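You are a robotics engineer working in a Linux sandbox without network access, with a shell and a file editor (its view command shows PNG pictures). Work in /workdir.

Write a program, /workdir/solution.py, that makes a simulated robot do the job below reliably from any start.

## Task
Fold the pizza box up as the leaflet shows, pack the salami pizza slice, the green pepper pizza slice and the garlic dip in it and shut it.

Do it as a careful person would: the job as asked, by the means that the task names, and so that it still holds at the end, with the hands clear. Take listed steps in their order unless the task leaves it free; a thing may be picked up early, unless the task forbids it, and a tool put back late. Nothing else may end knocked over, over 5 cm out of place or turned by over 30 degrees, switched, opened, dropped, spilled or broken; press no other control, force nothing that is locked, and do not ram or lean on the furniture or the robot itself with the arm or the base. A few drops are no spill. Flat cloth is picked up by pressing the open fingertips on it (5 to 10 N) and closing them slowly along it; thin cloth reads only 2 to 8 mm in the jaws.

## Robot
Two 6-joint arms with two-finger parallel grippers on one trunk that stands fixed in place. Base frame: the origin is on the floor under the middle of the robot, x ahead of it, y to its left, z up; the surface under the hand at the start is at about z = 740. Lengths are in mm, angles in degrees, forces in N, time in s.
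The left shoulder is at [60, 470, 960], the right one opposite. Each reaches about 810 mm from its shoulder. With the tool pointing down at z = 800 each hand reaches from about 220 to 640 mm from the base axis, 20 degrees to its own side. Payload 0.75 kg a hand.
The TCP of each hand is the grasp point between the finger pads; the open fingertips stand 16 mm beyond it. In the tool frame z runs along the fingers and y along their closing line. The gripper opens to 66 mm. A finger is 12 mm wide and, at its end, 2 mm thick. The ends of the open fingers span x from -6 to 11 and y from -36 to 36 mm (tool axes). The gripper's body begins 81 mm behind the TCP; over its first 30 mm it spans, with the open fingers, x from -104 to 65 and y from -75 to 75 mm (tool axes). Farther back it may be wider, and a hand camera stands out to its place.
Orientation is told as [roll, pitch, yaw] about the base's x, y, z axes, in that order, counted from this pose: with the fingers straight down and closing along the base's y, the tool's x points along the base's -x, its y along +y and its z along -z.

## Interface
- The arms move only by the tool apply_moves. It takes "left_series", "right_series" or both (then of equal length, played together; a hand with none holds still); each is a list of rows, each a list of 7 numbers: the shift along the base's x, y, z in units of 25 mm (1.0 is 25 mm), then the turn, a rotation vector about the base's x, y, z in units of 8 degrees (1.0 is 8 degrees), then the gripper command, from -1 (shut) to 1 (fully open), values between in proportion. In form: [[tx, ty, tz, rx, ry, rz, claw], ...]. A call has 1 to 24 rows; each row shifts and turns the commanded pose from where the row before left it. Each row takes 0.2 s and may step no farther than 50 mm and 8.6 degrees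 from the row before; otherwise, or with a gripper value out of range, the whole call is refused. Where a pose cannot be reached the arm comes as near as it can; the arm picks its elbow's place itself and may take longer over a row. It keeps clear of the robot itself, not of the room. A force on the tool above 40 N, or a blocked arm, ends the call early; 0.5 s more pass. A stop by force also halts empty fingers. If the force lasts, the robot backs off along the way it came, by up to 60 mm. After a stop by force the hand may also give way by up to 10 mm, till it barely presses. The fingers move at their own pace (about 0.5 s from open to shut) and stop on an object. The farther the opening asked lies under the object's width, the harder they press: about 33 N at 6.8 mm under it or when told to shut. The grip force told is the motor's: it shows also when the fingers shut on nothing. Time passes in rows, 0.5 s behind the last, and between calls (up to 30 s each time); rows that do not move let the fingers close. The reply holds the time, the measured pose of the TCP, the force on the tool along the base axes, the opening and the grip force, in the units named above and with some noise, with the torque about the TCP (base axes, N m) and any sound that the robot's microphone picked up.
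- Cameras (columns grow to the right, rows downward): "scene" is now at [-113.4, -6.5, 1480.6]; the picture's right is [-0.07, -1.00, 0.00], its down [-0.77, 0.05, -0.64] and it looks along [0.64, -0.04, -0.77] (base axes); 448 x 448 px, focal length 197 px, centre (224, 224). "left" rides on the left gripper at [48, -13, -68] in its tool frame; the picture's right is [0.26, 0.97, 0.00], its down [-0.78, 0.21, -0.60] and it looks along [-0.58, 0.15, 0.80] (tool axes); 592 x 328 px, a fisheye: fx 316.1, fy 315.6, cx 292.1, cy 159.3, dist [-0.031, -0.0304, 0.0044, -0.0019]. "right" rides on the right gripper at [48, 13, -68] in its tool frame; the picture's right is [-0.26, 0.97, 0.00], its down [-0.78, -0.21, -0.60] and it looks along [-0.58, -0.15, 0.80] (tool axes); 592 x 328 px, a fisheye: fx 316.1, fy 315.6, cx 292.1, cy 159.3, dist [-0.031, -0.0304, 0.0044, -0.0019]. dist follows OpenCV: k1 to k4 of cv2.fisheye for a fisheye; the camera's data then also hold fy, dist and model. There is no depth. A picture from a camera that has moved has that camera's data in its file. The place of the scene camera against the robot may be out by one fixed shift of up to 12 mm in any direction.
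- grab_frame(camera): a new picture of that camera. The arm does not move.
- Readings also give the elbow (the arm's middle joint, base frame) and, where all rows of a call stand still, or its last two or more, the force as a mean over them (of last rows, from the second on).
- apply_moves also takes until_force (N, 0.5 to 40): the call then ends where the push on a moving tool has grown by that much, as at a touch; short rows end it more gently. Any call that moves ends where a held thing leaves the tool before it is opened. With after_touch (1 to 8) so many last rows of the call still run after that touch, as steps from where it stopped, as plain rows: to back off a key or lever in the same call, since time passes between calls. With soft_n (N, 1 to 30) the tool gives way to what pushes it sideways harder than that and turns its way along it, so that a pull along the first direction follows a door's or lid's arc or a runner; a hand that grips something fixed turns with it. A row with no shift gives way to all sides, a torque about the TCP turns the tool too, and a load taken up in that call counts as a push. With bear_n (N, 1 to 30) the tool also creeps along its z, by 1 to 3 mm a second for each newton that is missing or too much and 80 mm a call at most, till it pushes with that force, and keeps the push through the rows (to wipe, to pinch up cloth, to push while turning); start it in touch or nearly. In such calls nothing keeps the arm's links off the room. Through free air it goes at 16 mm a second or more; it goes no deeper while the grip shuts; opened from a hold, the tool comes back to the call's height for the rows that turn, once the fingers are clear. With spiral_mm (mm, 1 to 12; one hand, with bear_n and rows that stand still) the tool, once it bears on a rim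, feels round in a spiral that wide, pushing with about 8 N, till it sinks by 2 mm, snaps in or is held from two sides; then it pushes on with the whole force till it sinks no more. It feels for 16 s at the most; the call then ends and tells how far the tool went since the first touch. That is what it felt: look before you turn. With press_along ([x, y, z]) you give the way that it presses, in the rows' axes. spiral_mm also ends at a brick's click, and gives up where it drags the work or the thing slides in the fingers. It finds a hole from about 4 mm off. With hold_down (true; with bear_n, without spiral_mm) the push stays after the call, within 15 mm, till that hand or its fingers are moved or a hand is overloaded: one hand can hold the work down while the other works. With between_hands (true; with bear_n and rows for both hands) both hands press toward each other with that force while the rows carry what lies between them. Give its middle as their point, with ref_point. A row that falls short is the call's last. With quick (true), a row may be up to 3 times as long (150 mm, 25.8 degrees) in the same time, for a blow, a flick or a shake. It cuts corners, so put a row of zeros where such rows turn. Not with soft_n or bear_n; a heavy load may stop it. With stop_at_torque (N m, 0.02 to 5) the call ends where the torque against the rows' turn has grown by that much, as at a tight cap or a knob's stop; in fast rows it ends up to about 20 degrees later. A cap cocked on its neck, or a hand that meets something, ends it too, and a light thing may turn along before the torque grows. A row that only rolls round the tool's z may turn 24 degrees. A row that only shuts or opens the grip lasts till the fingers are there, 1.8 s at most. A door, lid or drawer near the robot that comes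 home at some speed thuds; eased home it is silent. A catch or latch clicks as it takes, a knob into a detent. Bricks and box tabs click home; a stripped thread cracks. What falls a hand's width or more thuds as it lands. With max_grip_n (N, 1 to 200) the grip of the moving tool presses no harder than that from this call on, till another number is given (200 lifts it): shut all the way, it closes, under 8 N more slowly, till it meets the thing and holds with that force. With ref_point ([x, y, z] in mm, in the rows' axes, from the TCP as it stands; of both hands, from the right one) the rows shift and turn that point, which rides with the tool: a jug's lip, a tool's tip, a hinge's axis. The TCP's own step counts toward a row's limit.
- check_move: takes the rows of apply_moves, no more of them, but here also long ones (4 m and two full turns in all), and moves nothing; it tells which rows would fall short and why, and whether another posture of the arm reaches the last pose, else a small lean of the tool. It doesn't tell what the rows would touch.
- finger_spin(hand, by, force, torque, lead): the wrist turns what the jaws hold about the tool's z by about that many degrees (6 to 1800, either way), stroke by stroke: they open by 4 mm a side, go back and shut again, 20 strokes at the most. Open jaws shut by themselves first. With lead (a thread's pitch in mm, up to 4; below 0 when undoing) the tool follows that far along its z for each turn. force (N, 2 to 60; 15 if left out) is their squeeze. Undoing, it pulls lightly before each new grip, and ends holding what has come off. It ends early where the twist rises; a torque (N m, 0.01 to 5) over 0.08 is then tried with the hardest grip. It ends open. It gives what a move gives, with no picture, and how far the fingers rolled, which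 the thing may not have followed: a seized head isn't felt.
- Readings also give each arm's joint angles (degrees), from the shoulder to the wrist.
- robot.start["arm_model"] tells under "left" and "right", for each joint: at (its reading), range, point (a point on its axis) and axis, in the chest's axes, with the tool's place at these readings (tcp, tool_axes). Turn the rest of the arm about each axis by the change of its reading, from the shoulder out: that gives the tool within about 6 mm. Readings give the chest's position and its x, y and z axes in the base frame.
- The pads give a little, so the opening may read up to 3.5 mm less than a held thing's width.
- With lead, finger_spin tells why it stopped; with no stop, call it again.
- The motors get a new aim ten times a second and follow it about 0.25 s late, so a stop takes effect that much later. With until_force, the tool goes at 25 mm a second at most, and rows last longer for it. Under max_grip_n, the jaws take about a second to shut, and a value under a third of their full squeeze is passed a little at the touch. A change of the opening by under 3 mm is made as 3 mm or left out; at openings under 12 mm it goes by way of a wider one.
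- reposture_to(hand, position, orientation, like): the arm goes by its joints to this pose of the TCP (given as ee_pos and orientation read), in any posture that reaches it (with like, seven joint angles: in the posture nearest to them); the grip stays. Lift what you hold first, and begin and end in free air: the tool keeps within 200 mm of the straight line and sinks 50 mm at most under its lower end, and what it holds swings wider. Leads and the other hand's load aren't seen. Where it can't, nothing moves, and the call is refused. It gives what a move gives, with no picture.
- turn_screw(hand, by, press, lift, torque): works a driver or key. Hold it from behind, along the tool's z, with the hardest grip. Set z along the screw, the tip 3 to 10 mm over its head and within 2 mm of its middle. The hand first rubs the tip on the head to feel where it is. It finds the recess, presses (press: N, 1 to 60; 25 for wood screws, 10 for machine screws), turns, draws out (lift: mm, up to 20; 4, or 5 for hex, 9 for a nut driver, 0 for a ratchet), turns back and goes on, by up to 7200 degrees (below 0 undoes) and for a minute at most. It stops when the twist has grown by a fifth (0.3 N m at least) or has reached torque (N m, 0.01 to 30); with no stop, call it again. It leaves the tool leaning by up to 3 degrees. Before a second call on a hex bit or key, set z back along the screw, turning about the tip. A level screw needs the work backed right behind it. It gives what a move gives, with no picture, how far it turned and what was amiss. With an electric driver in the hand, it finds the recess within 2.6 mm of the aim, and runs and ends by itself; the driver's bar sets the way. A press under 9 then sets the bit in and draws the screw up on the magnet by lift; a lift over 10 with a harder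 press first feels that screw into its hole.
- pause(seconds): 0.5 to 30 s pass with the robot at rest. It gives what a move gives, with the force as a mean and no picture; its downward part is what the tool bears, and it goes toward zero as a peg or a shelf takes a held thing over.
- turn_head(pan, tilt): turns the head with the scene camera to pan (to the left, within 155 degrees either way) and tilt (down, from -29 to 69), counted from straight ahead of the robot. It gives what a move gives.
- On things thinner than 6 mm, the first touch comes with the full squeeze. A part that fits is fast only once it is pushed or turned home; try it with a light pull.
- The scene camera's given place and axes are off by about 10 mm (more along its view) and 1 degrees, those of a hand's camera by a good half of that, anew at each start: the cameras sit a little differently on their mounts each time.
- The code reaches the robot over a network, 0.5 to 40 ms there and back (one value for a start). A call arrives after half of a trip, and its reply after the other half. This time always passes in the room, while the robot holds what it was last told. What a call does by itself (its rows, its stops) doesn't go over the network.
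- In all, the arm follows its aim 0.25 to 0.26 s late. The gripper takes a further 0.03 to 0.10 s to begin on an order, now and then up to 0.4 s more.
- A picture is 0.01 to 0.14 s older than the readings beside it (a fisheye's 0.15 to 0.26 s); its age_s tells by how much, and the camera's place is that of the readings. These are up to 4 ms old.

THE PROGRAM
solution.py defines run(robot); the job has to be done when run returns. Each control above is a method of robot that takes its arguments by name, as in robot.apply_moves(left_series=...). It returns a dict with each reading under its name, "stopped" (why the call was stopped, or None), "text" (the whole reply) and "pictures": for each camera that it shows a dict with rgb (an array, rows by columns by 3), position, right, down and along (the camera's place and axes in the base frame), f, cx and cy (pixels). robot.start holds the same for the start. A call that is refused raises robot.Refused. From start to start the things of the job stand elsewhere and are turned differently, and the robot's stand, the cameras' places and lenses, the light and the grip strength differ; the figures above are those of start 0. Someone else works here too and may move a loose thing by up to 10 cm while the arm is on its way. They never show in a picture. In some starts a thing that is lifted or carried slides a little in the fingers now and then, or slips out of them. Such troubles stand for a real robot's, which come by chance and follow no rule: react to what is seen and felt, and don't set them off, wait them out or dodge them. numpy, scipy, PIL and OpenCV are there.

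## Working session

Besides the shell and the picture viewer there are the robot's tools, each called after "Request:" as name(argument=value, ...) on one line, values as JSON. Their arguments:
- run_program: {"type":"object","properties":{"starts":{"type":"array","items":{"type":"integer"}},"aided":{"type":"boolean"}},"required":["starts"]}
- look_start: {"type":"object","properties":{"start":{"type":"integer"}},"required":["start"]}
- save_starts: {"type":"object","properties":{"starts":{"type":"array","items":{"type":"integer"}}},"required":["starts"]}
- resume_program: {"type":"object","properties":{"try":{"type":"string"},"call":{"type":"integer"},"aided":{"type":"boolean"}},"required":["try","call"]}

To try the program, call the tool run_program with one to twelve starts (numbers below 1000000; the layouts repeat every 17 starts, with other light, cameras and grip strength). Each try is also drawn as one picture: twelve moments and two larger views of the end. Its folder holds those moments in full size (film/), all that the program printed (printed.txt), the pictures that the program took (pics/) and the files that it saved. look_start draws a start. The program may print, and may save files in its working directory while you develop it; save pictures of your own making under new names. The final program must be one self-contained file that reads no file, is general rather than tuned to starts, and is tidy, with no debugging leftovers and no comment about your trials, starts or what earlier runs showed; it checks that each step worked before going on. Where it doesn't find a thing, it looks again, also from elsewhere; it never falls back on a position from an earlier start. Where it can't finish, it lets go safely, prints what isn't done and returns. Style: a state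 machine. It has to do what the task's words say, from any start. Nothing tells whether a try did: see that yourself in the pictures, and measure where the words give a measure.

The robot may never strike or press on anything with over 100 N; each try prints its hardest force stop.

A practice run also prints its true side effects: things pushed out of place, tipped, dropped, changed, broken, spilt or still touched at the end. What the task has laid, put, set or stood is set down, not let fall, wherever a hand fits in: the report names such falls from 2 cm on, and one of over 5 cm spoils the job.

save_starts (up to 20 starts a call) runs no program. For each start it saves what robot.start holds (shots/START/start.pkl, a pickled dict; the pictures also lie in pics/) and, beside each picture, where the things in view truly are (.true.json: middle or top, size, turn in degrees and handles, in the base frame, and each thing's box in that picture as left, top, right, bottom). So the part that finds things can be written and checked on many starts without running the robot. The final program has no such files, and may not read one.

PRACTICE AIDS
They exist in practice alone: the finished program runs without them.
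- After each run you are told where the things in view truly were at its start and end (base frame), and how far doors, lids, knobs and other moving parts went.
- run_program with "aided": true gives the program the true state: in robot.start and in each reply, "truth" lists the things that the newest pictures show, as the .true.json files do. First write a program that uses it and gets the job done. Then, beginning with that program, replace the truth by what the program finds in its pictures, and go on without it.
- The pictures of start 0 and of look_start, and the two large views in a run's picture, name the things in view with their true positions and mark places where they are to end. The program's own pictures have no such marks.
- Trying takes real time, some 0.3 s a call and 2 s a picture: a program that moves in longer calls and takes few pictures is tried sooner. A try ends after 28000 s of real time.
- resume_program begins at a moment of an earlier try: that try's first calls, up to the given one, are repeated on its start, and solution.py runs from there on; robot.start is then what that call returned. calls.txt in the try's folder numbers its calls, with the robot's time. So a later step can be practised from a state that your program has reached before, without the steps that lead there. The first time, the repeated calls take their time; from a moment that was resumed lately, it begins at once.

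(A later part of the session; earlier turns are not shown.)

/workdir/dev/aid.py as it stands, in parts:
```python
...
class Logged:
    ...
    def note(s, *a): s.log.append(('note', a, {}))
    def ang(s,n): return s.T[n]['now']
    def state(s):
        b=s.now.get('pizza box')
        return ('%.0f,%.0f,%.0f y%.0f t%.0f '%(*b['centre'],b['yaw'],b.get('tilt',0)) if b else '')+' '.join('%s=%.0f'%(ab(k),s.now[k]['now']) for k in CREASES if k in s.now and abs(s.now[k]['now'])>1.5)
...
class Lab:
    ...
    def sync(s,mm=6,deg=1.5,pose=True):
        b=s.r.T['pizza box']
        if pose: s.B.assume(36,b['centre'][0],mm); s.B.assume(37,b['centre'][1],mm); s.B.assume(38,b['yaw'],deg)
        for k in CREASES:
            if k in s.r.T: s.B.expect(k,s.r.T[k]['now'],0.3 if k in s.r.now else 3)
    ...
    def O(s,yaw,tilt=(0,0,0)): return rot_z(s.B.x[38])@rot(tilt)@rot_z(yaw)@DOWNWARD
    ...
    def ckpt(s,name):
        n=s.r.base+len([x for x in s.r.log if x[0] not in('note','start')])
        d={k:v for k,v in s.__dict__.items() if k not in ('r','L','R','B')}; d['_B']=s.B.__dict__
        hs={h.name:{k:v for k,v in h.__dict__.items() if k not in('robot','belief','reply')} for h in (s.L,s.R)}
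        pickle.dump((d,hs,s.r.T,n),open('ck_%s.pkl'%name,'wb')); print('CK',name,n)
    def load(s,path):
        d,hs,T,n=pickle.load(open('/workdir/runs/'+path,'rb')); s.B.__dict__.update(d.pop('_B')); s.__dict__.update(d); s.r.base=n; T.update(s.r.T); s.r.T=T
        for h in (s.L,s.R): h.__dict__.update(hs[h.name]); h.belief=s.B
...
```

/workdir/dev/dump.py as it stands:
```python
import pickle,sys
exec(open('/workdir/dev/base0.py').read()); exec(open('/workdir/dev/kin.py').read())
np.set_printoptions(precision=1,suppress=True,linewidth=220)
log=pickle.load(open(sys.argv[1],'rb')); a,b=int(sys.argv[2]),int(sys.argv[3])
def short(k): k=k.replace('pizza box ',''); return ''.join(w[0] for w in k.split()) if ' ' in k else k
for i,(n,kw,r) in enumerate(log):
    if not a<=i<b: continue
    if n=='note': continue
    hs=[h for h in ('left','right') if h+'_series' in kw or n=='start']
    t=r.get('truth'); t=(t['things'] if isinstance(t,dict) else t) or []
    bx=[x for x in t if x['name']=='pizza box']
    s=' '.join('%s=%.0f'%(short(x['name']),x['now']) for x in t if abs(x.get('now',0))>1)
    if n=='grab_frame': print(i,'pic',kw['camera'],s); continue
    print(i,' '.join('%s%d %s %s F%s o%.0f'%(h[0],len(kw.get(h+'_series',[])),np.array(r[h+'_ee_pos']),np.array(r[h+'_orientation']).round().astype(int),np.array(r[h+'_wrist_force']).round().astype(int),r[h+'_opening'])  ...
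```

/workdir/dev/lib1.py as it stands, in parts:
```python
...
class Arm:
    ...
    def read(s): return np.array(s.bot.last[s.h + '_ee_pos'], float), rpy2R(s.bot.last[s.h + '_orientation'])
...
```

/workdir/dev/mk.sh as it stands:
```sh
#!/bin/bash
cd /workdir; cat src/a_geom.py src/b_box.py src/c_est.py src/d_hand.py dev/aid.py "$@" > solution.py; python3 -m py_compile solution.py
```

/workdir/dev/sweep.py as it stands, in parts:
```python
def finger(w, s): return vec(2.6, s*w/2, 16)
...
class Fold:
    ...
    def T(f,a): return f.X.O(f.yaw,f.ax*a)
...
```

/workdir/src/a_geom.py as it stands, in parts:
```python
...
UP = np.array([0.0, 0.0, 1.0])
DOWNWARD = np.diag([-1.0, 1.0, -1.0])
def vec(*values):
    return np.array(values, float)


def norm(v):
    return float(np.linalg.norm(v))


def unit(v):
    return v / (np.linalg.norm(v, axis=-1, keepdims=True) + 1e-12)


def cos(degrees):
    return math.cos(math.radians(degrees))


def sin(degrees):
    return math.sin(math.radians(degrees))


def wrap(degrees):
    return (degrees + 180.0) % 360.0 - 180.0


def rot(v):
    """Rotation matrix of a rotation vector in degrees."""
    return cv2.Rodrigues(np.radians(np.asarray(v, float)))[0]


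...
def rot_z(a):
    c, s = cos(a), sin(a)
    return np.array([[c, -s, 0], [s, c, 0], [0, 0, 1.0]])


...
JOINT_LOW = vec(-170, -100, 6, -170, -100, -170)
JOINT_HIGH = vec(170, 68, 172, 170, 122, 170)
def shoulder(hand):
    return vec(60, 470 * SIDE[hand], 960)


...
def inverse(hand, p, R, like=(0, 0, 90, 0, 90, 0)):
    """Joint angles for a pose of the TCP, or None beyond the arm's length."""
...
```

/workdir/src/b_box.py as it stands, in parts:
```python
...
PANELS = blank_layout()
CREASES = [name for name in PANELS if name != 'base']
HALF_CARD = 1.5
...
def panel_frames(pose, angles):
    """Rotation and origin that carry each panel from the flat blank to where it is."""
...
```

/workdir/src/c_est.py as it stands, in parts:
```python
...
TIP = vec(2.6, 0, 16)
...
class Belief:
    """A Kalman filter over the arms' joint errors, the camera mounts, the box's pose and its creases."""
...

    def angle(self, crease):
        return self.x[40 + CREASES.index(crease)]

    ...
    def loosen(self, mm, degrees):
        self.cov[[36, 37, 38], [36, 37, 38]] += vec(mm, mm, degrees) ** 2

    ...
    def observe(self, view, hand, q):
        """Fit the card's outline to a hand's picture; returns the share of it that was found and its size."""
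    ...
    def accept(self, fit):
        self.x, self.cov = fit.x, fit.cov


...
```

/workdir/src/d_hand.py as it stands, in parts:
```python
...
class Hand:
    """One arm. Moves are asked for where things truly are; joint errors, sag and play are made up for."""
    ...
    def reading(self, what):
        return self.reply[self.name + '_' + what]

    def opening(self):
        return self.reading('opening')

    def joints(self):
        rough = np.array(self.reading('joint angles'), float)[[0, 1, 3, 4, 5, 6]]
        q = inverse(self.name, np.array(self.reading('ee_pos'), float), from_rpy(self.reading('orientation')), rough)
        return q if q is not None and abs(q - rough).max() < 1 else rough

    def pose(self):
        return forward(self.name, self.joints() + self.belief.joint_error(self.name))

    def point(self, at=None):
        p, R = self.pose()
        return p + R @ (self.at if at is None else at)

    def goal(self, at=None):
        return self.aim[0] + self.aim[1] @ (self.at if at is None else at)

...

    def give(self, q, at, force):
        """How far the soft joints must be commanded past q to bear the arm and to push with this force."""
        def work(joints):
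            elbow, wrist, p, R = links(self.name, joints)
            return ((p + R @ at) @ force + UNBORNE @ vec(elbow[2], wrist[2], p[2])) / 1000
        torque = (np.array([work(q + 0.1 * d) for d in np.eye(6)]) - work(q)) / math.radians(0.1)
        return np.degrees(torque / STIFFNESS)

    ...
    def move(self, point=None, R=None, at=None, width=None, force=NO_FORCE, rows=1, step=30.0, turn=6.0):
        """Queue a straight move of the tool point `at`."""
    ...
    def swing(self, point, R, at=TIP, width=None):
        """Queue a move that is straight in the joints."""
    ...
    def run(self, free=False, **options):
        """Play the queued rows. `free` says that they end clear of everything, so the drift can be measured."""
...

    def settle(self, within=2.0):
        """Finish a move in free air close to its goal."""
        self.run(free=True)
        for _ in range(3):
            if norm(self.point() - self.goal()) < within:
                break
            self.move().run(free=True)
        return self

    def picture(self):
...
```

```bash
cd /workdir; cat > src/e_flap.py <<'E'


# ---------------------------------------------------------------- folding a flap whose parent lies on the table

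CARD_GRIP = 22


def fingertip(width, side):
    return vec(2.6, side * width / 2, 16)


class Flap:
    """The moves of one hand on one flap. Places are given outward from the crease and up from the table."""

    SHAPES = {'side+': ((86.5, 0), 49), 'side-': ((-86.5, 0), 49), 'inner': ((0, -144), 51.5),
              'wing+': ((82, 240), 40), 'wing-': ((-82, 240), 40), 'flap': ((0, 313.6), 40)}

    def __init__(self, belief, hand, name, station=0.0):
        self.belief, self.hand, self.name = belief, hand, name
        self.out = vec(*PANELS[name][2], 0)
        self.axis = np.cross(self.out, UP)
        middle, self.length = self.SHAPES[name]
        self.middle = vec(*middle, 0) + station * abs(self.axis)
        toward = (shoulder(hand.name) - self.place(0, 0)) * vec(1, 1, 0)
        camera = self.axis * (1 if belief.direction(self.axis) @ toward > 0 else -1)
        self.upright = np.column_stack([camera, np.cross(camera, UP), -UP])
        self.outer = float(np.sign(self.upright[:, 1] @ self.out))

    def angle(self):
        return self.belief.angle(self.name) + (self.belief.angle('top') if self.name == 'inner' else 0)

    def place(self, out, up):
        return self.belief.place(self.middle + self.out * out + UP * up)

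    def along(self, angle, distance, off=0.0):
        """A point of the flap at this angle; `off` is counted toward its outer face."""
        return self.place(distance * cos(angle) + off * sin(angle), HALF_CARD + distance * sin(angle) - off * cos(angle))

    def tilted(self, inward):
        return self.belief.direction(rot(self.axis * inward) @ self.upright)

    def push(self, down, inward=0.0):
        return -down * UP - inward * self.belief.direction(self.out)

    def edge(self, angle):
        return vec(self.length * cos(angle) + HALF_CARD * sin(angle),
                   HALF_CARD + self.length * sin(angle) - HALF_CARD * cos(angle))

    def hover(self):
        return self.place(15, 80), self.tilted(0)

    def pinch_flat(self):
        """The outer fingertip feels for the edge on the table, the inner one comes down to pin the card."""
        hand, outer, length = self.hand, fingertip(66, self.outer), self.length
        width = min(66, length + 17)
        outer = fingertip(width, self.outer)
        hand.move(self.place(length + 5, 7), self.tilted(-5), at=outer, width=width).settle()
        hand.move(self.place(length + 4, 0), force=self.push(2), rows=2)
        hand.move(self.place(length - 1, 0), force=self.push(2), rows=2)
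        hand.move(R=self.tilted(-4.3), force=self.push(28), rows=2).run()
        for tilt, less in ((-3.3, 3), (-2.7, 6.2), (-2.1, 9.4)):
            hand.move(self.place(length - 1, max(0, 3 + (width - 3) * sin(tilt))), self.tilted(tilt),
                      at=fingertip(max(width - less, width - 6), self.outer), width=width - less, force=self.push(31, 8))
        hand.run(max_grip_n=CARD_GRIP)
        return hand.opening() + 1.5 - length

    def pinch_raised(self):
        """The inner fingertip pins the card, then the outer finger closes on the flap's raised edge."""
        hand, (out, up) = self.hand, self.edge(self.angle())
        inside = min(60 - out + 0.1 * up, 20)
        pin, width = fingertip(66, -self.outer), inside + out - 0.1 * up
        hand.move(self.place(-inside, 10), self.tilted(-1), at=pin, width=66).settle()
        hand.move(self.place(-inside, 3), force=self.push(28), rows=3)
        hand.move(self.place(-inside, 3), at=fingertip(width, -self.outer), width=width - 5, force=self.push(30, 5), rows=3)
        hand.run(max_grip_n=CARD_GRIP)
        return inside

    def lift(self, most=42):
        """Pinch the flap by its edge and rock the hand inward on the pinning finger."""
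        hand, start = self.hand, self.angle()
        inside = self.pinch_flat() if start < 4 else self.pinch_raised()
        self.note('pinch')
        hand.at = fingertip(hand.opening(), -self.outer)
        pin, grip = hand.goal(), max(0.0, self.edge(start)[1] - 3)
        pin[2] = self.place(0, 3)[2]
        for angle in np.arange(start + 6, 120, 6):
            span = self.edge(angle) + vec(inside, -3)
            tilt = math.degrees(math.atan2(span[1], span[0]) - math.asin(grip / norm(span)))
            width = math.sqrt(span @ span - grip ** 2) - 0.1 * grip
            hand.move(pin, self.tilted(min(tilt, most)), at=fingertip(width - 1, -self.outer), width=width - 8,
                      force=self.push(31, 8))
            if tilt >= most:
                break
        hand.attempt()
        self.note('top')
        width = hand.opening()
        pin = hand.point(fingertip(width, -self.outer))
        for k in (1, 2, 3, 4):
            wide = width + (66 - width) * min(1, k / 3)
            hand.move(pin + (1 + 2 * k) * UP, self.tilted(most * (1 - k / 4)), at=fingertip(wide, -self.outer),
                      width=wide, turn=8)
        hand.attempt()

    def take(self, distance):
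        """Grip the flap by its faces; returns the angle that it then has."""
        hand, angle = self.hand, self.angle()
        held = max(angle, 64)
        if angle < 55:
            out, up = self.edge(angle)
            out, outer = out + 6 - (up - 4) * math.tan(math.radians(90 - held)), fingertip(50, self.outer)
            hand.move(self.place(out + 40 * cos(held), 4 + 40 * sin(held)), self.tilted(held - 90), at=outer, width=50)
            hand.settle().move(self.place(out, 4)).run(free=True)
        else:
            hand.move(self.along(held, self.length + 12), self.tilted(held - 90), at=TIP, width=36).settle()
            hand.move(self.along(held, distance)).settle()
        hand.move(self.along(held, distance), at=TIP, width=0, rows=6).attempt(max_grip_n=CARD_GRIP)
        if hand.opening() > 4.5:
            hand.move(width=0, rows=4).attempt()
        self.note('take')
        return held

    def bend(self, angle, hold=0.0):
        """Bend the flap this far: in the grip up to 130 degrees, beyond that under the outer fingertip."""
        hand, distance = self.hand, 14 if self.angle() < 55 else self.length - 21
        held, gripped = self.take(distance), min(angle, 130)
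        for a in np.linspace(held, gripped, int(abs(gripped - held) / 6) + 2)[1:]:
            hand.move(self.along(a, distance), self.tilted(a - 90), force=self.push(5))
        hand.attempt()
        self.note('bent')
        if angle > gripped:
            hand.move(self.along(130, distance, HALF_CARD), at=fingertip(20, self.outer), width=20, force=self.push(8, 2), rows=3)
            for a in np.linspace(130, angle, int((angle - 130) / 6) + 2)[1:]:
                width = 20 + (a - 130) / 3
                hand.move(self.along(a, distance, HALF_CARD), self.tilted(max(0, 170 - a)), at=fingertip(width, self.outer),
                          width=width, force=self.push(8 + (a - 130) / 5, 2))
            hand.attempt()
            self.note('over')
        if hold:
            hand.robot.pause(seconds=hold)
        if angle > gripped:
            for a in np.linspace(angle, 100, 6)[1:]:
                hand.move(self.along(a, distance + 3, HALF_CARD), self.tilted(max(0, 15 - abs(a - 120) / 2)),
                          at=fingertip(40, self.outer), width=40, force=self.push(max(0, a - 130) / 6))
            hand.move(self.along(90, distance + 6), self.tilted(0), at=TIP)
        else:
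            eased = max(64, 0.6 * angle + 8)
            for a in np.linspace(angle, eased, 6)[1:]:
                hand.move(self.along(a, distance), self.tilted(a - 90), force=self.push(1))
            hand.move(width=44, rows=2)
        hand.move(hand.goal() - 45 * hand.aim[1][:, 2], width=60).attempt()
E
python3 - <<'E'
s=open('/workdir/src/c_est.py').read()
s=s.replace('''    def angle(self, crease):''','''    def direction(self, local):
        return rot_z(self.x[38]) @ local

    def place(self, local):
        return self.x[[36, 37, 39]] + self.direction(local)

    def local(self, point):
        return (point - self.x[[36, 37, 39]]) @ rot_z(self.x[38])

    def angle(self, crease):''')
open('/workdir/src/c_est.py','w').write(s)
s=open('/workdir/src/d_hand.py').read()
s=s.replace('''    def settle(self''','''    def attempt(self, **options):
        """Like run, for moves whose outcome is looked at afterwards; a stop only ends them early."""
        try:
            self.run(**options)
        except Trouble as stop:
            print('stopped:', str(stop)[:70])
        return self

    def settle(self''')
open('/workdir/src/d_hand.py','w').write(s)
E
cat >> dev/aid.py <<'E'
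VERBOSE=True
def _note(f,tag):
    A=f.hand; B=f.belief; w=A.opening(); r=A.robot
    loc=lambda s:B.local(A.point(fingertip(w,s)))-f.middle
    i,o=loc(-f.outer),loc(f.outer); th=r.ang(f.name)+(r.ang('top') if f.name=='inner' else 0); F=np.array(A.reading('wrist_force'))
    if VERBOSE: print('%s i%.0f,%.0f o%.0f,%.0f F%.0f,%.0f w%.0f/%.0f a%.0f'%(tag,i@f.out,i[2],o@f.out,o[2],F[2],F@B.direction(f.out),w,A.reading('finger_force'),th),end=' | ')
Flap.note=_note
def see(X,H,quiet=True):
    v=H.picture(); b=X.r.T['pizza box']; B=X.B
    d=vec(*b['centre'][:2],b['yaw'])-B.x[36:39]; d[2]=wrap(d[2]); old=getattr(X,'off',None)
    if old is None: X.sync(8,2)
    else: B.x[36:39]+=d+old; B.loosen(1.5,0.7)
    X.sync(pose=False); X.r.note('belief',H.name,H.joints(),B.x.copy(),B.cov.copy(),dict(B.mounts)); f=B.observe(v,H.name,H.joints())
    if f.share>0.5 and f.count>15: B.accept(f)
    else: quiet=False
    X.off=B.x[36:39]-vec(*b['centre'][:2],b['yaw']); X.off[2]=wrap(X.off[2]); H.aim=H.pose()
    if not quiet: print('look',H.name,f.count,'%.2f %.1f'%(f.share,f.surprise),X.off,B.x[39].round(1))
def over(X,f):
    H=f.hand
    if H.point(TIP)[2]<800: H.move(H.goal(TIP)*vec(1,1,0)+vec(0,0,815),at=TIP)
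    H.swing(*f.hover(),width=66).run(True); see(X,H)
def drag(X,H,at,to):
    B=X.B; R=rot_z(20)@DOWNWARD; p=B.place(vec(*at,0)); d=vec(to[0]-B.x[36],to[1]-B.x[37],0)
    H.swing(p+70*UP,R,width=0).move(p+10*UP).settle(); H.move(p+3*UP,force=-10*UP,rows=3).move(p+3*UP+d,force=-10*UP+4*unit(d),step=15).move(p+d+3*UP,force=-10*UP).move(p+d+70*UP).run(True)
def survey(X,H,spots):
    for u,v,yaw in spots:
        H.swing(X.B.place(vec(u,v,130)),X.O(yaw),width=66).run(True); see(X,H,False)
def fold(X,f,goal=85):
    for k in range(9):
        over(X,f); a=f.angle()
        if k: print('RES',X.r.state())
        if a>goal-4: break
        if a<22: f.lift()
        elif a<55: f.bend(130)
        else: f.bend(172,hold=0 if a<72 else 20)
E
sed -i 's#src/d_hand.py dev/aid.py#src/d_hand.py src/e_flap.py dev/aid.py#' dev/mk.sh
cat > dev/e18.py <<'E'
def main(X):
    A=X.R
    survey(X,A,[(60,-100,60),(0,60,10)])
    drag(X,A,(0,0),(390,-300))
    survey(X,A,[(80,-60,90)]); X.ckpt('a')
    fold(X,Flap(X.B,A,'side+',-10)); X.ckpt('b')
E
dev/mk.sh dev/e18.py
```

```text
(no output)
```

Request:
run_program(starts=[15], aided=true)

```text
start 15: the program ran to its end; ended at 149 s after 96 calls; force stops 0; side effects: pz box on the floor; pz box right dust is still touched; picture: runs/023_start15/film.png
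truly, at the start (base frame, mm): pizza box middle [409.0, -217.0, 741.0], turned -8.0 degrees; salami pizza slice middle [542.0, 241.0, 761.0], turned -90.0 degrees; pizza box inside top [409.0, -216.0, 743.0], turned -8.0 degrees; green pepper pizza slice middle [455.0, 239.0, 761.0], turned 90.0 degrees; garlic dip middle [360.0, 240.0, 764.0], turned -90.0 degrees; pizza serving board middle [450.0, 240.0, 746.0], turned -90.0 degrees; pizza box left back ear middle [316.0, -86.0, 741.0], turned to 0.0 degrees (shut 90.0, open 0.0); pizza box lid flap middle [458.0, 113.0, 741.0], turned to 0.0 degrees (shut 90.0, open 0.0); pizza box left lid wing middle [343.0, 26.0, 741.0], turned to 0.0 degrees (shut 90.0, open 0.0); pizza box left side middle [299.0, -201.0, 741.0], turned to 0.0 degrees (shut 90.0, open 0.0); pizza box back wall middle [426.0, -102.0, 741.0], turned to -0.0 degrees (shut 90.0, open 0.0); pizza box lid middle [442.0, 8.0, 741.0], turned to 0.0 degrees (shut 90.0, open 0.0); pizza box right lid wing middle [543.0, -4.0, 741.0], turned to 0.0 degrees (shut 90.0, open 0.0); pizza box left front ear middle [282.0, -317.0, 741.0], turned to -0.0 degrees (shut 90.0, open 0.0); pizza box right back ear middle [536.0, -119.0, 741.0], turned to 0.0 degrees (shut 90.0, open 0.0); pizza box front wall middle [392.0, -332.0, 741.0], turned to -0.0 degrees (shut 90.0, open 0.0)
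truly, at the end (base frame, mm): pizza box middle [241.0, -230.0, 72.0], turned -174.0 degrees; salami pizza slice middle [542.0, 241.0, 761.0], turned -90.0 degrees; green pepper pizza slice middle [455.0, 239.0, 761.0], turned 90.0 degrees; garlic dip middle [360.0, 240.0, 764.0], turned -90.0 degrees; pizza serving board middle [450.0, 240.0, 746.0], turned -90.0 degrees
truly, parts that move: pizza box left back ear turns from 90 (shut) to 0 (open) degrees: 0 at the start, 0 to 0.1 on the way, 0 at the end; pizza box lid flap turns from 90 (shut) to 0 (open) degrees: 0 at the start, 0 to 0 on the way, 0 at the end; pizza box left lid wing turns from 90 (shut) to 0 (open) degrees: 0 at the start, 0 to 0 on the way, 0 at the end; pizza box left side turns from 90 (shut) to 0 (open) degrees: 0 at the start, 0 to 0.1 on the way, 0.1 at the end; pizza box back wall turns from 90 (shut) to 0 (open) degrees: -0 at the start, -0 to 0.1 on the way, -0 at the end; pizza box lid turns from 90 (shut) to 0 (open) degrees: 0 at the start, 0 to 0 on the way, 0 at the end; pizza box right lid wing turns from 90 (shut) to 0 (open) degrees: 0 at the start, 0 to 0.1 on the way, 0.1 at the end; pizza box left front ear turns from 90 (shut) to 0 (open) degrees: -0 at the start, -0 to 0.1 on the way, -0 at the end
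look right 107 1.00 1.0 [ 0.3 -1.5  0.4] 740.1
look right 108 0.96 0.9 [ 2.2 -1.7  0.2] 740.1
look right 124 0.99 0.8 [ 2.5 -1.   0.7] 740.1
CK a 12
pinch i-12,2 o45,-1 F23,16 w57/3 a0 | stopped: stopped in row 9 (right hand): the held thing left the tool; the comma
top i-9,4 o26,34 F4,-1 w46/0 a17 | RES 386,-265,742 y-10 t0 si+=17
pinch i-16,2 o46,1 F32,11 w61/20 a17 | top i-14,4 o21,34 F29,9 w46/8 a65 | RES 374,-261,742 y-11 t0 si+=30
take i2,22 o8,18 F5,-1 w7/22 a42 | bent i-9,25 o4,37 F32,-8 w17/22 a88 | RES 356,-251,742 y-14 t0 si+=42
take i1,18 o4,17 F12,-1 w3/20 a56 | bent i-11,15 o-9,16 F17,-4 w2/20 a130 | RES 359,-249,742 y-14 t0 si+=67
take i9,25 o11,24 F2,-4 w2/20 a67 | bent i-18,20 o-17,22 F8,1 w2/20 a130 | over i-58,2 o-24,2 F14,3 w34/0 a69 | RES 323,-239,742 y-17 t0 si+=66
take i9,27 o11,26 F0,3 w2/22 a66 | bent i-19,22 o-18,23 F6,0 w2/22 a129 | over i-63,2 o-29,1 F8,1 w35/0 a70 | RES 283,-226,742 y-20 t0 si+=65
take i11,27 o13,26 F4,-1 w2/33 a64 | bent i-18,22 o-16,24 F8,1 w2/20 a130 | over i-62,2 o-28,2 F9,1 w34/0 a71 | RES 246,-212,742 y-23 t0 si+=68
take i9,27 o11,26 F2,-3 w2/20 a68 | bent i-19,22 o-17,24 F6,0 w2/20 a129 | stopped: the right hand fell short
over i-33,10 o-16,23 F4,2 w21/1 a99 | look right 0 0.00 0.0 [ 3.1 -0.2  0.6] 740.2
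RES 231,-241,730 y-4 t32 si+=60
take i13,26 o13,26 F1,-2 w0/12 a58 | stopped: the right hand fell short
bent i-15,23 o-15,23 F4,5 w0/12 a58 | stopped: the right hand fell short
over i-17,21 o-12,24 F3,5 w6/0 a58 | CK b 96
```

```bash
cd /workdir; python3 - <<'E'
s=open('src/e_flap.py').read()
s=s[:s.index('    def pinch_raised')]+'''    def pinch_raised(self):
        """The inner fingertip pins the card, then the outer finger closes on the flap's raised edge."""
        hand, (out, up) = self.hand, self.edge(self.angle())
        inside = min(61 - out + 0.1 * up, self.length + 3)
        pin, width = fingertip(66, -self.outer), inside + out - 0.1 * up
        hand.move(self.place(-inside, up + 8), self.tilted(-1), at=pin, width=66).settle()
        hand.move(self.place(-inside, 10)).settle().move(self.place(-inside, 3), force=self.push(28), rows=3)
        hand.move(self.place(-inside, 3), at=fingertip(width, -self.outer), width=width - (5 if up < 35 else 2),
                  force=self.push(30, 5), rows=3)
        hand.run(max_grip_n=CARD_GRIP)
        return inside

    def path(self, inside, start, end):
        """Angles of the flap, with the tilt and the opening that bring it there while the inner tip stays put."""
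        first, steps = max(0.0, self.edge(start)[1] - 3), []
        for angle in np.arange(start + 1, end + 1):
            height = min(first, max(self.length - 23, first - 0.45 * (angle - start)))
            span = self.edge(angle) + vec(inside, -3)
            tilt = math.degrees(math.atan2(span[1], span[0]) - math.asin(min(1, height / norm(span))))
            tilt = float(np.clip(tilt, 0, MOST_TILT))
            width = span @ vec(cos(tilt), sin(tilt)) - 0.1 * height
            if angle > 90 + tilt or (steps and steps[-1][0] > 90 + steps[-1][1]):
                span = self.edge(angle) - height * vec(cos(angle), sin(angle)) + vec(inside, -3)
                tilt, width = math.degrees(math.atan2(span[1], span[0])), norm(span)
                if tilt > MOST_TILT or (self.edge(angle) + vec(inside, -3)) @ vec(cos(tilt), sin(tilt)) < 1:
                    break
            steps.append((angle, tilt, width))
            if tilt >= MOST_TILT and angle - tilt < 40:
                break
        return steps

    def sweep(self, end, hold=0.0):
        """Pin the card with the inner fingertip and bend the flap with the outer finger, toward this angle."""
        hand, start = self.hand, self.angle()
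        inside = self.pinch_flat() if start < 4 else self.pinch_raised()
        self.note('pinch')
        pin = self.place(-inside, 3) if start >= 4 else hand.goal(fingertip(hand.opening(), -self.outer))
        pin[2] = self.place(0, 3)[2]
        steps, last = self.path(inside, start, end), (start, 0, hand.opening())
        for step in steps:
            angle, tilt, width = step
            if step is steps[-1] or abs(tilt - last[1]) > 5 or last[2] - width > 3.5 or angle - last[0] > 9:
                wedged = float(np.clip((55 - angle + tilt) / 13, 0, 1))
                hand.move(pin, self.tilted(tilt), at=fingertip(width - 1, -self.outer), width=width - 3 - 5 * wedged,
                          force=self.push(31, 4 + 4 * wedged))
                last = step
        hand.attempt()
        self.note('top%.0f/%.0f/%.0f' % last)
        if hold:
            hand.robot.pause(seconds=hold)
        width, tilt = hand.opening(), last[1]
        pin = hand.point(fingertip(width, -self.outer))
        for k in (1, 2, 3, 4):
            wide = width + (66 - width) * k / 4
            hand.move(pin + max(0, k - 2) * 3 * UP, self.tilted(tilt * (1 - k / 4)), at=fingertip(wide, -self.outer),
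                      width=wide, force=self.push(max(0, 15 - 5 * k)), turn=8)
        hand.attempt()
        return last[0]
'''
s=s.replace("CARD_GRIP = 22\n","CARD_GRIP = 22\nMOST_TILT = 42\n").replace('''        hand, outer, length = self.hand, fingertip(66, self.outer), self.length
        width = min(66, length + 17)
''','''        hand, length = self.hand, self.length
        width = min(66, length + 17)
''')
open('src/e_flap.py','w').write(s)
s=open('dev/aid.py').read()
s=s[:s.index('def fold(X,f,goal')]+'''def fold(X,f,goal=85,home=None,most=8):
    for k in range(most):
        over(X,f); a=f.angle()
        if k: print('RES',X.r.state())
        if a>goal-4: break
        if home is not None and abs(X.B.x[36]-home[0])>35: drag(X,f.hand,(0,0),home); over(X,f)
        f.sweep(170,hold=0 if a<72 else 20)
'''
open('dev/aid.py','w').write(s)
E
cat > /tmp/t.py <<'E'
for f in 'a_geom b_box c_est d_hand e_flap'.split(): exec(open('/workdir/src/'+f+'.py').read())
class H: name='right'
for n in ('side+','wing+'):
  f=Flap(Belief(),H,n)
  for a in (0,8,17,30,45,55,66,80):
    out,up=f.edge(a); inside=min(61-out+.1*up,f.length+3) if a else 10
    p=f.path(inside,a,170); print(n,a,'%.0f'%inside,' '.join('%d/%.0f/%.0f'%s for s in p[::-1][::14][::-1]))
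E
python3 /tmp/t.py
```

```text
side+ 0 10 11/6/59 25/18/58 39/30/57 53/42/55
side+ 8 13 18/8/61 32/19/59 46/30/58 60/42/55
side+ 17 15 30/10/60 44/21/58 58/31/55 72/42/52
side+ 30 20 34/3/61 48/12/58 62/22/54 76/31/50 90/41/45 104/42/36 118/42/25 132/42/13
side+ 45 29 48/3/61 62/15/59 76/23/54 90/30/47 104/37/40 118/42/31 132/42/19
side+ 55 36 60/4/61 74/16/58 88/26/53 102/31/45 116/36/35 130/38/28 144/36/22 158/30/17
side+ 66 44 80/10/58 94/20/53 108/28/46 122/29/38 136/28/33 150/24/28 164/16/23
side+ 80 52 86/3/55 100/11/49 114/18/49 128/24/43 142/22/37 156/16/33 170/8/30
wing+ 0 10 14/8/50 28/19/49 42/31/47 56/42/46
wing+ 8 22 16/5/61 30/14/59 44/23/57 58/33/54 72/42/50
wing+ 17 23 20/2/61 34/11/59 48/19/57 62/28/53 76/37/49 90/42/43 104/42/36 118/42/27 132/42/17
wing+ 30 28 34/2/61 48/10/58 62/18/54 76/25/49 90/32/43 104/39/37 118/42/29 132/42/19
wing+ 45 35 52/6/61 66/18/58 80/24/53 94/30/46 108/35/39 122/38/30 136/39/25 150/36/19 164/26/14
wing+ 55 40 58/2/61 72/13/59 86/24/54 100/28/47 114/32/39 128/33/32 142/31/27 156/25/22 170/13/18
wing+ 66 43 72/4/56 86/14/53 100/25/48 114/30/40 128/30/35 142/28/29 156/22/24 170/11/21
wing+ 80 43 86/4/46 100/13/42 114/22/40 128/30/35 142/28/29 156/22/24 170/11/21
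```

```bash
cd /workdir; cat > dev/e19.py <<'E'
def main(X):
    X.load('023_start15/ck_a.pkl'); A=X.R
    fold(X,Flap(X.B,A,'side+',-10),home=(385,-290),most=6); X.ckpt('b')
E
dev/mk.sh dev/e19.py
```

```text
(no output)
```

Request:
resume_program(try="023_start15", call=12, aided=true)

```text
start 15: the program ran to its end; ended at 101 s after 50 calls; force stops 0; side effects: none; picture: runs/024_start15/film.png
truly, at the start (base frame, mm): pizza box middle [409.0, -217.0, 741.0], turned -8.0 degrees; salami pizza slice middle [542.0, 241.0, 761.0], turned -90.0 degrees; pizza box inside top [409.0, -216.0, 743.0], turned -8.0 degrees; green pepper pizza slice middle [455.0, 239.0, 761.0], turned 90.0 degrees; garlic dip middle [360.0, 240.0, 764.0], turned -90.0 degrees; pizza serving board middle [450.0, 240.0, 746.0], turned -90.0 degrees; pizza box left back ear middle [316.0, -86.0, 741.0], turned to 0.0 degrees (shut 90.0, open 0.0); pizza box lid flap middle [458.0, 113.0, 741.0], turned to 0.0 degrees (shut 90.0, open 0.0); pizza box left lid wing middle [343.0, 26.0, 741.0], turned to 0.0 degrees (shut 90.0, open 0.0); pizza box left side middle [299.0, -201.0, 741.0], turned to 0.0 degrees (shut 90.0, open 0.0); pizza box back wall middle [426.0, -102.0, 741.0], turned to -0.0 degrees (shut 90.0, open 0.0); pizza box lid middle [442.0, 8.0, 741.0], turned to 0.0 degrees (shut 90.0, open 0.0); pizza box right lid wing middle [543.0, -4.0, 741.0], turned to 0.0 degrees (shut 90.0, open 0.0); pizza box left front ear middle [282.0, -317.0, 741.0], turned to -0.0 degrees (shut 90.0, open 0.0); pizza box right back ear middle [536.0, -119.0, 741.0], turned to 0.0 degrees (shut 90.0, open 0.0); pizza box front wall middle [392.0, -332.0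, 741.0], turned to -0.0 degrees (shut 90.0, open 0.0)
truly, at the end (base frame, mm): pizza box middle [356.0, -257.0, 742.0], turned -14.0 degrees; salami pizza slice middle [542.0, 241.0, 761.0], turned -90.0 degrees; pizza box inside top [356.0, -256.0, 743.0], turned -14.0 degrees; green pepper pizza slice middle [455.0, 239.0, 761.0], turned 90.0 degrees; garlic dip middle [360.0, 240.0, 764.0], turned -90.0 degrees; pizza box right side middle [438.0, -278.0, 766.0], turned to 93.9 degrees (shut 90.0, open 0.0); pizza box right front ear middle [426.0, -391.0, 767.0], turned to -33.3 degrees (shut 90.0, open 0.0); pizza box right back ear middle [480.0, -174.0, 767.0], turned to -33.5 degrees (shut 90.0, open 0.0); pizza box front wall middle [327.0, -370.0, 742.0], turned to 0.3 degrees (shut 90.0, open 0.0); pizza box back wall middle [384.0, -145.0, 742.0], turned to -0.0 degrees (shut 90.0, open 0.0); pizza box wall top middle [320.0, -397.0, 742.0], turned to -0.0 degrees (shut 90.0, open 0.0); pizza box inner wall middle [314.0, -424.0, 742.0], turned to -0.0 degrees (shut 90.0, open 0.0); pizza box left side middle [248.0, -230.0, 742.0], turned to 0.1 degrees (shut 90.0, open 0.0); pizza box right lid wing middle [510.0, -59.0, 742.0], turned to 0.1 degrees (shut 90.0, open 0.0); pizza box left front ear middle [219.0, -344.0, 742.0], turned to 0.1 degrees (shut 90.0, open 0.0); pizza box left back ear middle [276.0, -118.0, 742.0], turned to 0.1 degrees (shut 90.0, open 0.0)
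truly, parts that move: pizza box left back ear turns from 90 (shut) to 0 (open) degrees: 0 at the start, 0 to 0.1 on the way, 0.1 at the end; pizza box lid flap turns from 90 (shut) to 0 (open) degrees: 0 at the start, 0 to 0 on the way, 0 at the end; pizza box left lid wing turns from 90 (shut) to 0 (open) degrees: 0 at the start, 0 to 0 on the way, 0 at the end; pizza box left side turns from 90 (shut) to 0 (open) degrees: 0 at the start, 0 to 0.1 on the way, 0.1 at the end; pizza box back wall turns from 90 (shut) to 0 (open) degrees: -0 at the start, -0 to 0.1 on the way, -0 at the end; pizza box lid turns from 90 (shut) to 0 (open) degrees: 0 at the start, 0 to 0 on the way, -0 at the end; pizza box right lid wing turns from 90 (shut) to 0 (open) degrees: 0 at the start, 0 to 0.1 on the way, 0.1 at the end; pizza box left front ear turns from 90 (shut) to 0 (open) degrees: -0 at the start, -0 to 0.1 on the way, 0.1 at the end
pinch i-12,2 o45,-1 F21,16 w57/2 a0 | stopped: stopped in row 10 (right hand): the held thing left the tool; the comm
top53/42/55 i-10,4 o24,34 F4,-1 w46/0 a18 | RES 385,-265,742 y-10 t0 si+=18
pinch i-18,2 o45,0 F34,9 w63/20 a19 | stopped: stopped in row 9 (right hand): the held thing left the tool; the comma
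top73/42/52 i-8,9 o19,34 F6,-1 w38/12 a64 | RES 372,-262,741 y-11 t0 si+=30
pinch i-21,2 o37,0 F34,3 w58/7 a37 | stopped: stopped in row 17 (right hand): the held thing left the tool; the comm
top131/42/14 i-16,6 o-8,13 F2,1 w11/2 a131 | RES 368,-262,741 y-12 t0 si+=72
pinch i-51,2 o8,-0 F35,6 w59/0 a76 | top171/8/27 i-42,10 o-17,14 F38,-2 w26/4 a143 | RES 355,-258,742 y-14 t0 si+=78
pinch i-55,2 o2,-0 F35,6 w57/2 a82 | top171/7/30 i-45,9 o-17,13 F35,-0 w28/4 a142 | RES 356,-257,742 y-14 t0 si+=94 fe+=-33 be+=-34
CK b 62
```

```bash
cd /workdir; python3 dev/dump.py runs/024_start15/log.pkl 24 60
```

```text
24 r2 [ 469.9 -292.8  790.3] [ 2  0 82] F[1 0 1] o66 ([372.0, -262.0, 741.0], -11.0, 0) rs=30 
25 r1 [ 468.7 -291.2  787.9] [ 3  0 81] F[0 0 1] o66 ([372.0, -262.0, 741.0], -11.0, 0) rs=30 
26 r1 [ 467.9 -289.6  767.3] [ 2  0 81] F[0 0 2] o66 ([372.0, -262.0, 741.0], -11.0, 0) rs=30 
27 r1 [ 467.5 -290.6  766.1] [ 3  0 81] F[-6 -2  2] o66 ([372.0, -262.0, 741.0], -11.0, 0) rs=30 
28 r6 [ 463.3 -293.3  758.4] [ 3  0 82] F[ 3 -2 34] o58 ([372.0, -262.0, 741.0], -11.0, 0) rs=37 
29 r17 [ 439.7 -291.8  764. ] [-44   3  81] F[1 0 2] o11 ([372.0, -262.0, 741.0], -11.0, 0) rs=131 rfe=-1 rbe=-1 stopped in row 17 (right hand): the held thing left the tool; the commanded pose is now the measured one
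30 r8 [ 470.3 -295.4  766.7] [ 2  0 82] F[-6 -1  2] o66 ([368.0, -262.0, 741.0], -12.0, 0) rs=72 rfe=-1 rbe=-1 
31 r4 [ 467.7 -291.4  833.1] [ 2  0 82] F[ 0  0 -3] o66 ([368.0, -262.0, 741.0], -12.0, 0) rs=72 rfe=-1 rbe=-1 
32 r1 [ 467.6 -291.2  833.2] [ 2  0 82] F[ 0  0 -4] o66 ([368.0, -262.0, 741.0], -12.0, 0) rs=72 rfe=-1 rbe=-1 
33 pic right rs=72 rfe=-1 rbe=-1
35 r2 [ 437.5 -284.5  813.5] [ 2  0 81] F[ 6  2 -3] o66 ([368.0, -262.0, 741.0], -12.0, 0) rs=72 rfe=-1 rbe=-1 
36 r2 [ 436.  -286.1  767.9] [ 2  0 81] F[1 2 2] o66 ([368.0, -262.0, 741.0], -12.0, 0) rs=72 rfe=-1 rbe=-1 
37 r6 [ 430.6 -287.3  758.4] [ 3  0 82] F[ 6 -1 35] o59 ([368.0, -262.0, 741.0], -12.0, 0) rs=76 rfe=-1 rbe=-1 
38 r13 [ 420.7 -286.5  768. ] [-8  0 81] F[-4 -7 38] o26 ([368.0, -261.0, 741.0], -12.0, 0) rs=143 rfe=-12 rbe=-12 
39 r4 [ 443.1 -289.8  772.5] [ 1  0 82] F[-5 -2  2] o66 ([355.0, -258.0, 742.0], -14.0, 0) rs=78 
40 r3 [ 466.6 -293.8  837.3] [ 1  0 81] F[-5 -3  0] o66 ([355.0, -258.0, 742.0], -14.0, 0) rs=78 
41 r1 [ 466.9 -293.7  837.5] [ 1  0 81] F[-6 -2  1] o66 ([355.0, -258.0, 742.0], -14.0, 0) rs=78 
42 pic right rs=78
44 r2 [ 421.8 -282.   814.7] [ 2  0 80] F[ 6  2 -2] o66 ([355.0, -258.0, 742.0], -14.0, 0) rs=78 
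45 r1 [ 419.  -284.8  813.9] [ 3  0 79] F[ 6  3 -2] o66 ([355.0, -258.0, 742.0], -14.0, 0) rs=78 
46 r2 [ 417.3 -284.4  765.6] [ 3  0 80] F[-2  0  2] o66 ([355.0, -258.0, 742.0], -14.0, 0) rs=78 
47 r1 [ 422.6 -283.4  766.8] [ 2  0 79] F[ 0  0 -3] o66 ([355.0, -258.0, 742.0], -14.0, 0) rs=78 
48 r1 [ 419.2 -284.4  767.8] [ 2  0 79] F[ 4  2 -3] o66 ([355.0, -258.0, 742.0], -14.0, 0) rs=78 
49 r6 [ 412.6 -286.1  758.3] [ 3  1 80] F[ 6 -3 35] o57 ([355.0, -258.0, 741.0], -14.0, 0) rs=82 
50 r12 [ 405.7 -285.2  767.3] [-7  1 79] F[-2 -7 35] o28 ([353.0, -257.0, 741.0], -14.0, 0) rs=142 rfe=-11 rbe=-12 
51  ([353.0, -257.0, 741.0], -14.0, 0) rs=160 rfe=-70 rbe=-71 
52 r4 [ 427.1 -288.4  772.2] [ 1  0 79] F[-5 -2  2] o66 ([356.0, -257.0, 742.0], -14.0, 0) rs=94 rfe=-33 rbe=-34 
53 r4 [ 453.1 -293.5  839.6] [ 1  0 79] F[-6 -2  1] o66 ([356.0, -257.0, 742.0], -14.0, 0) rs=94 rfe=-33 rbe=-34 
54 r1 [ 453.9 -293.2  838.6] [ 1  0 79] F[-6 -3  2] o66 ([356.0, -257.0, 742.0], -14.0, 0) rs=94 rfe=-33 rbe=-34 
55 pic right rs=94 rfe=-33 rbe=-34
```

View /workdir/runs/024_start15/film.png

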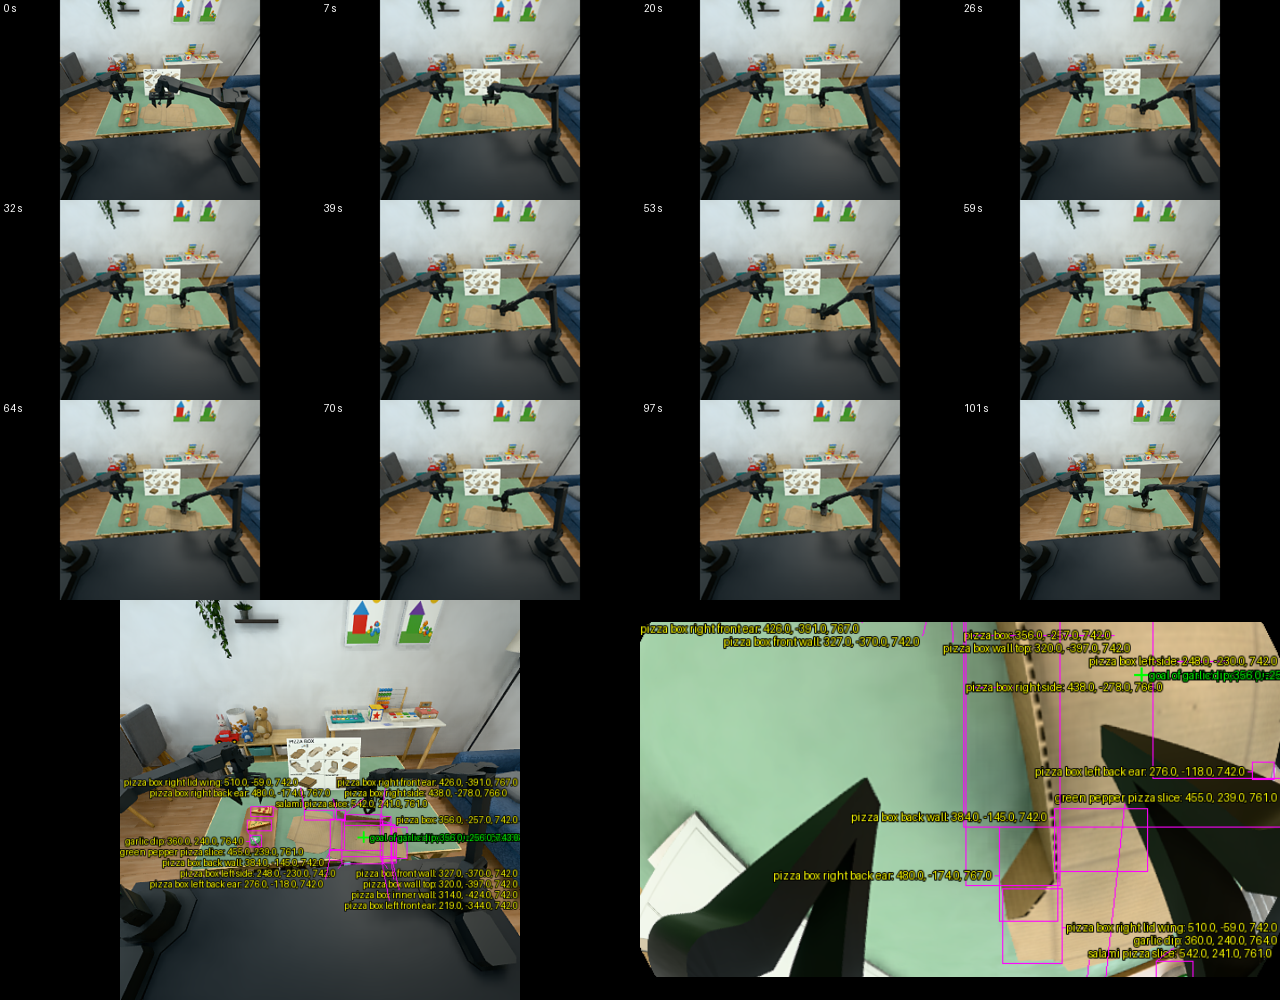

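```bash
cd /workdir; python3 - <<'E'
s=open('src/e_flap.py').read()
s=s.replace('''        if hold:
            hand.robot.pause(seconds=hold)
        width, tilt = hand.opening(), last[1]
''','''        if hold and last[0] > 120:
            hand.move(hand.point(fingertip(hand.opening(), -self.outer)), at=fingertip(hand.opening(), -self.outer),
                      force=self.push(20, 2), rows=2).attempt()
            hand.robot.pause(seconds=hold)
            self.note('held')
        width, tilt = hand.opening(), last[1]
''')
open('src/e_flap.py','w').write(s)
s=open('src/c_est.py').read()
s=s.replace('''    def angle(self, crease):''','''    def panel(self, name, **changes):
        """Rotation and origin of a panel, with some creases at other angles than they have."""
        angles = [changes.get(crease, self.angle(crease)) for crease in CREASES]
        turns, origins = panel_frames(self.x[self.POSE], angles)
        k = list(PANELS).index(name)
        return turns[k], origins[k]

    def angle(self, crease):''')
open('src/c_est.py','w').write(s)
s=open('src/d_hand.py').read()
s=s.replace('''    def give(self''','''    def ease(self, poses, at=TIP):
        """How many degrees the joints stay from their limits along these poses; negative if they cannot follow."""
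        least, last = 40.0, None
        for point, R in poses:
            q = inverse(self.name, point - R @ at, R, (0, 0, 90, 0, 90, 0) if last is None else last)
            if q is None or (last is not None and abs(q - last).max() > 100) or (point - R @ at)[0] < 250:
                return -50.0
            least, last = min(least, *(q - JOINT_LOW), *(JOINT_HIGH - q), q[2] - 16, q[4] - 12), q
        return least

    def give(self''')
open('src/d_hand.py','w').write(s)
E
cat > src/f_tray.py <<'E'


# ---------------------------------------------------------------- ears and the front wall

def axes_from(fingers, closing):
    """Tool axes with the fingers pointing one way and closing along another."""
    closing = unit(closing - (closing @ fingers) * fingers)
    return np.column_stack([np.cross(closing, fingers), closing, fingers])


def either_way(hand, poses):
    """The poses, or the same with the hand turned round, whichever suits the arm better."""
    return max(poses, [(p, R @ rot_z(180)) for p, R in poses], key=hand.ease)


def pin(belief, hand, spot, force):
    """Press the card to the table with a shut hand that leans toward its own shoulder."""
    point = belief.place(vec(*spot, 3))
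    back = unit((shoulder(hand.name) - point) * vec(1, 1, 0))
    R = axes_from(-UP * cos(20) - back * sin(20), np.cross(UP, back))
    R = either_way(hand, [(point, R)])[0][1]
    hand.swing(point + 60 * UP, R, width=0).move(point + 8 * UP).settle(3)
    hand.move(point, force=-force * UP, rows=3).run()


def ear_poses(belief, name, angles):
    side, end = (1 if '+' in name else -1), (1 if 'back' in name else -1)
    poses = []
    for angle in angles:
        R, origin = belief.panel(name, **{name: angle})
        poses.append((origin + R @ vec(side * 118, end * 123, 0), axes_from(-side * R[:, 0], R[:, 2])))
    return poses


def fold_ear(belief, hand, name, angle):
    start = belief.angle(name)
    there, back = np.linspace(start, angle, int(abs(angle - start) / 8) + 2), np.linspace(angle, 0.58 * angle, 8)[1:]
    poses = either_way(hand, ear_poses(belief, name, np.r_[there, back]))
    point, R = poses[0]
    hand.swing(point - 45 * R[:, 2], R, width=30).settle().move(point).settle()
    hand.move(width=0, rows=4).attempt(max_grip_n=CARD_GRIP)
    hand.note('ear')
    for point, R in poses[1:len(there)]:
        hand.move(point, R, turn=8.2)
    hand.attempt()
    hand.note('turned')
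    for point, R in poses[len(there):]:
        hand.move(point, R, turn=8.2)
    hand.move(width=22, rows=2).move(point - 50 * R[:, 2]).attempt()


def raise_front(belief, hand):
    """Carry the inner wall up and inward, so that the front wall under it comes upright."""
    start = vec(*[belief.angle(name) for name in ('front', 'top', 'inner')])

    def pose(angles):
        R, origin = belief.panel('inner', **dict(zip(('front', 'top', 'inner'), angles)))
        return origin + R @ vec(0, -170, 0), axes_from(R[:, 1], R[:, 2])

    keys = [start, vec(15, 44, 44), vec(45, 33, 33), vec(75, 22, 22), vec(97, 15, 15), vec(60, 22, 22)]
    path = [a + (b - a) * t for a, b in zip(keys, keys[1:]) for t in (0.25, 0.5, 0.75, 1)]
    poses = either_way(hand, [pose(angles) for angles in [start] + path])
    point, R = poses[0]
    hand.swing(point - 50 * R[:, 2], R, width=36).settle().move(point).settle()
    hand.move(width=0, rows=4).attempt(max_grip_n=CARD_GRIP)
    hand.note('wall')
    inward = belief.direction(vec(0, 1, 0))
    for k, (angles, (point, R)) in enumerate(zip(path, poses[1:])):
        hand.move(point, R, force=inward * min(angles[0] / 6, 8) * (k < 16) - 2 * UP)
        if k % 4 == 3:
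            hand.attempt()
            hand.note('up')
    hand.move(width=36, rows=2).move(point - 50 * R[:, 2]).attempt()
E
python3 - <<'E'
s=open('/workdir/dev/aid.py').read()
s=s[:s.index('def fold(X,f,goal')]+'''def fold(X,f,goal=85,home=None,most=8,end=170,hold=0):
    for k in range(most):
        over(X,f); a=f.angle()
        if k: print('RES',X.r.state())
        if a>goal: break
        if home is not None and abs(X.B.x[36]-home[0])>30: drag(X,f.hand,(0,0),home); over(X,f)
        f.sweep(end,hold)
def _hnote(H,tag):
    B=H.belief; F=np.array(H.reading('wrist_force'))@rot_z(B.x[38])
    if VERBOSE: print(tag,'p%.0f,%.0f,%.0f'%tuple(B.local(H.point())),'F%.0f,%.0f,%.0f'%tuple(F),'w%.0f/%.0f'%(H.opening(),H.reading('finger_force')),H.robot.state())
Hand.note=_hnote
'''
open('/workdir/dev/aid.py','w').write(s)
E
sed -i 's#src/e_flap.py dev/aid.py#src/e_flap.py src/f_tray.py dev/aid.py#' dev/mk.sh
cat > dev/e20.py <<'E'
def main(X):
    X.load('023_start15/ck_a.pkl'); A=X.R
    fold(X,Flap(X.B,A,'side+',10),75,home=(385,-290),most=6,end=138,hold=30); X.ckpt('b')
    drag(X,A,(0,0),(420,-260))
    fold(X,Flap(X.B,A,'side-',10),75,home=(430,-260),most=6,end=138,hold=30); X.ckpt('c')
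E
dev/mk.sh dev/e20.py
```

```text
(no output)
```

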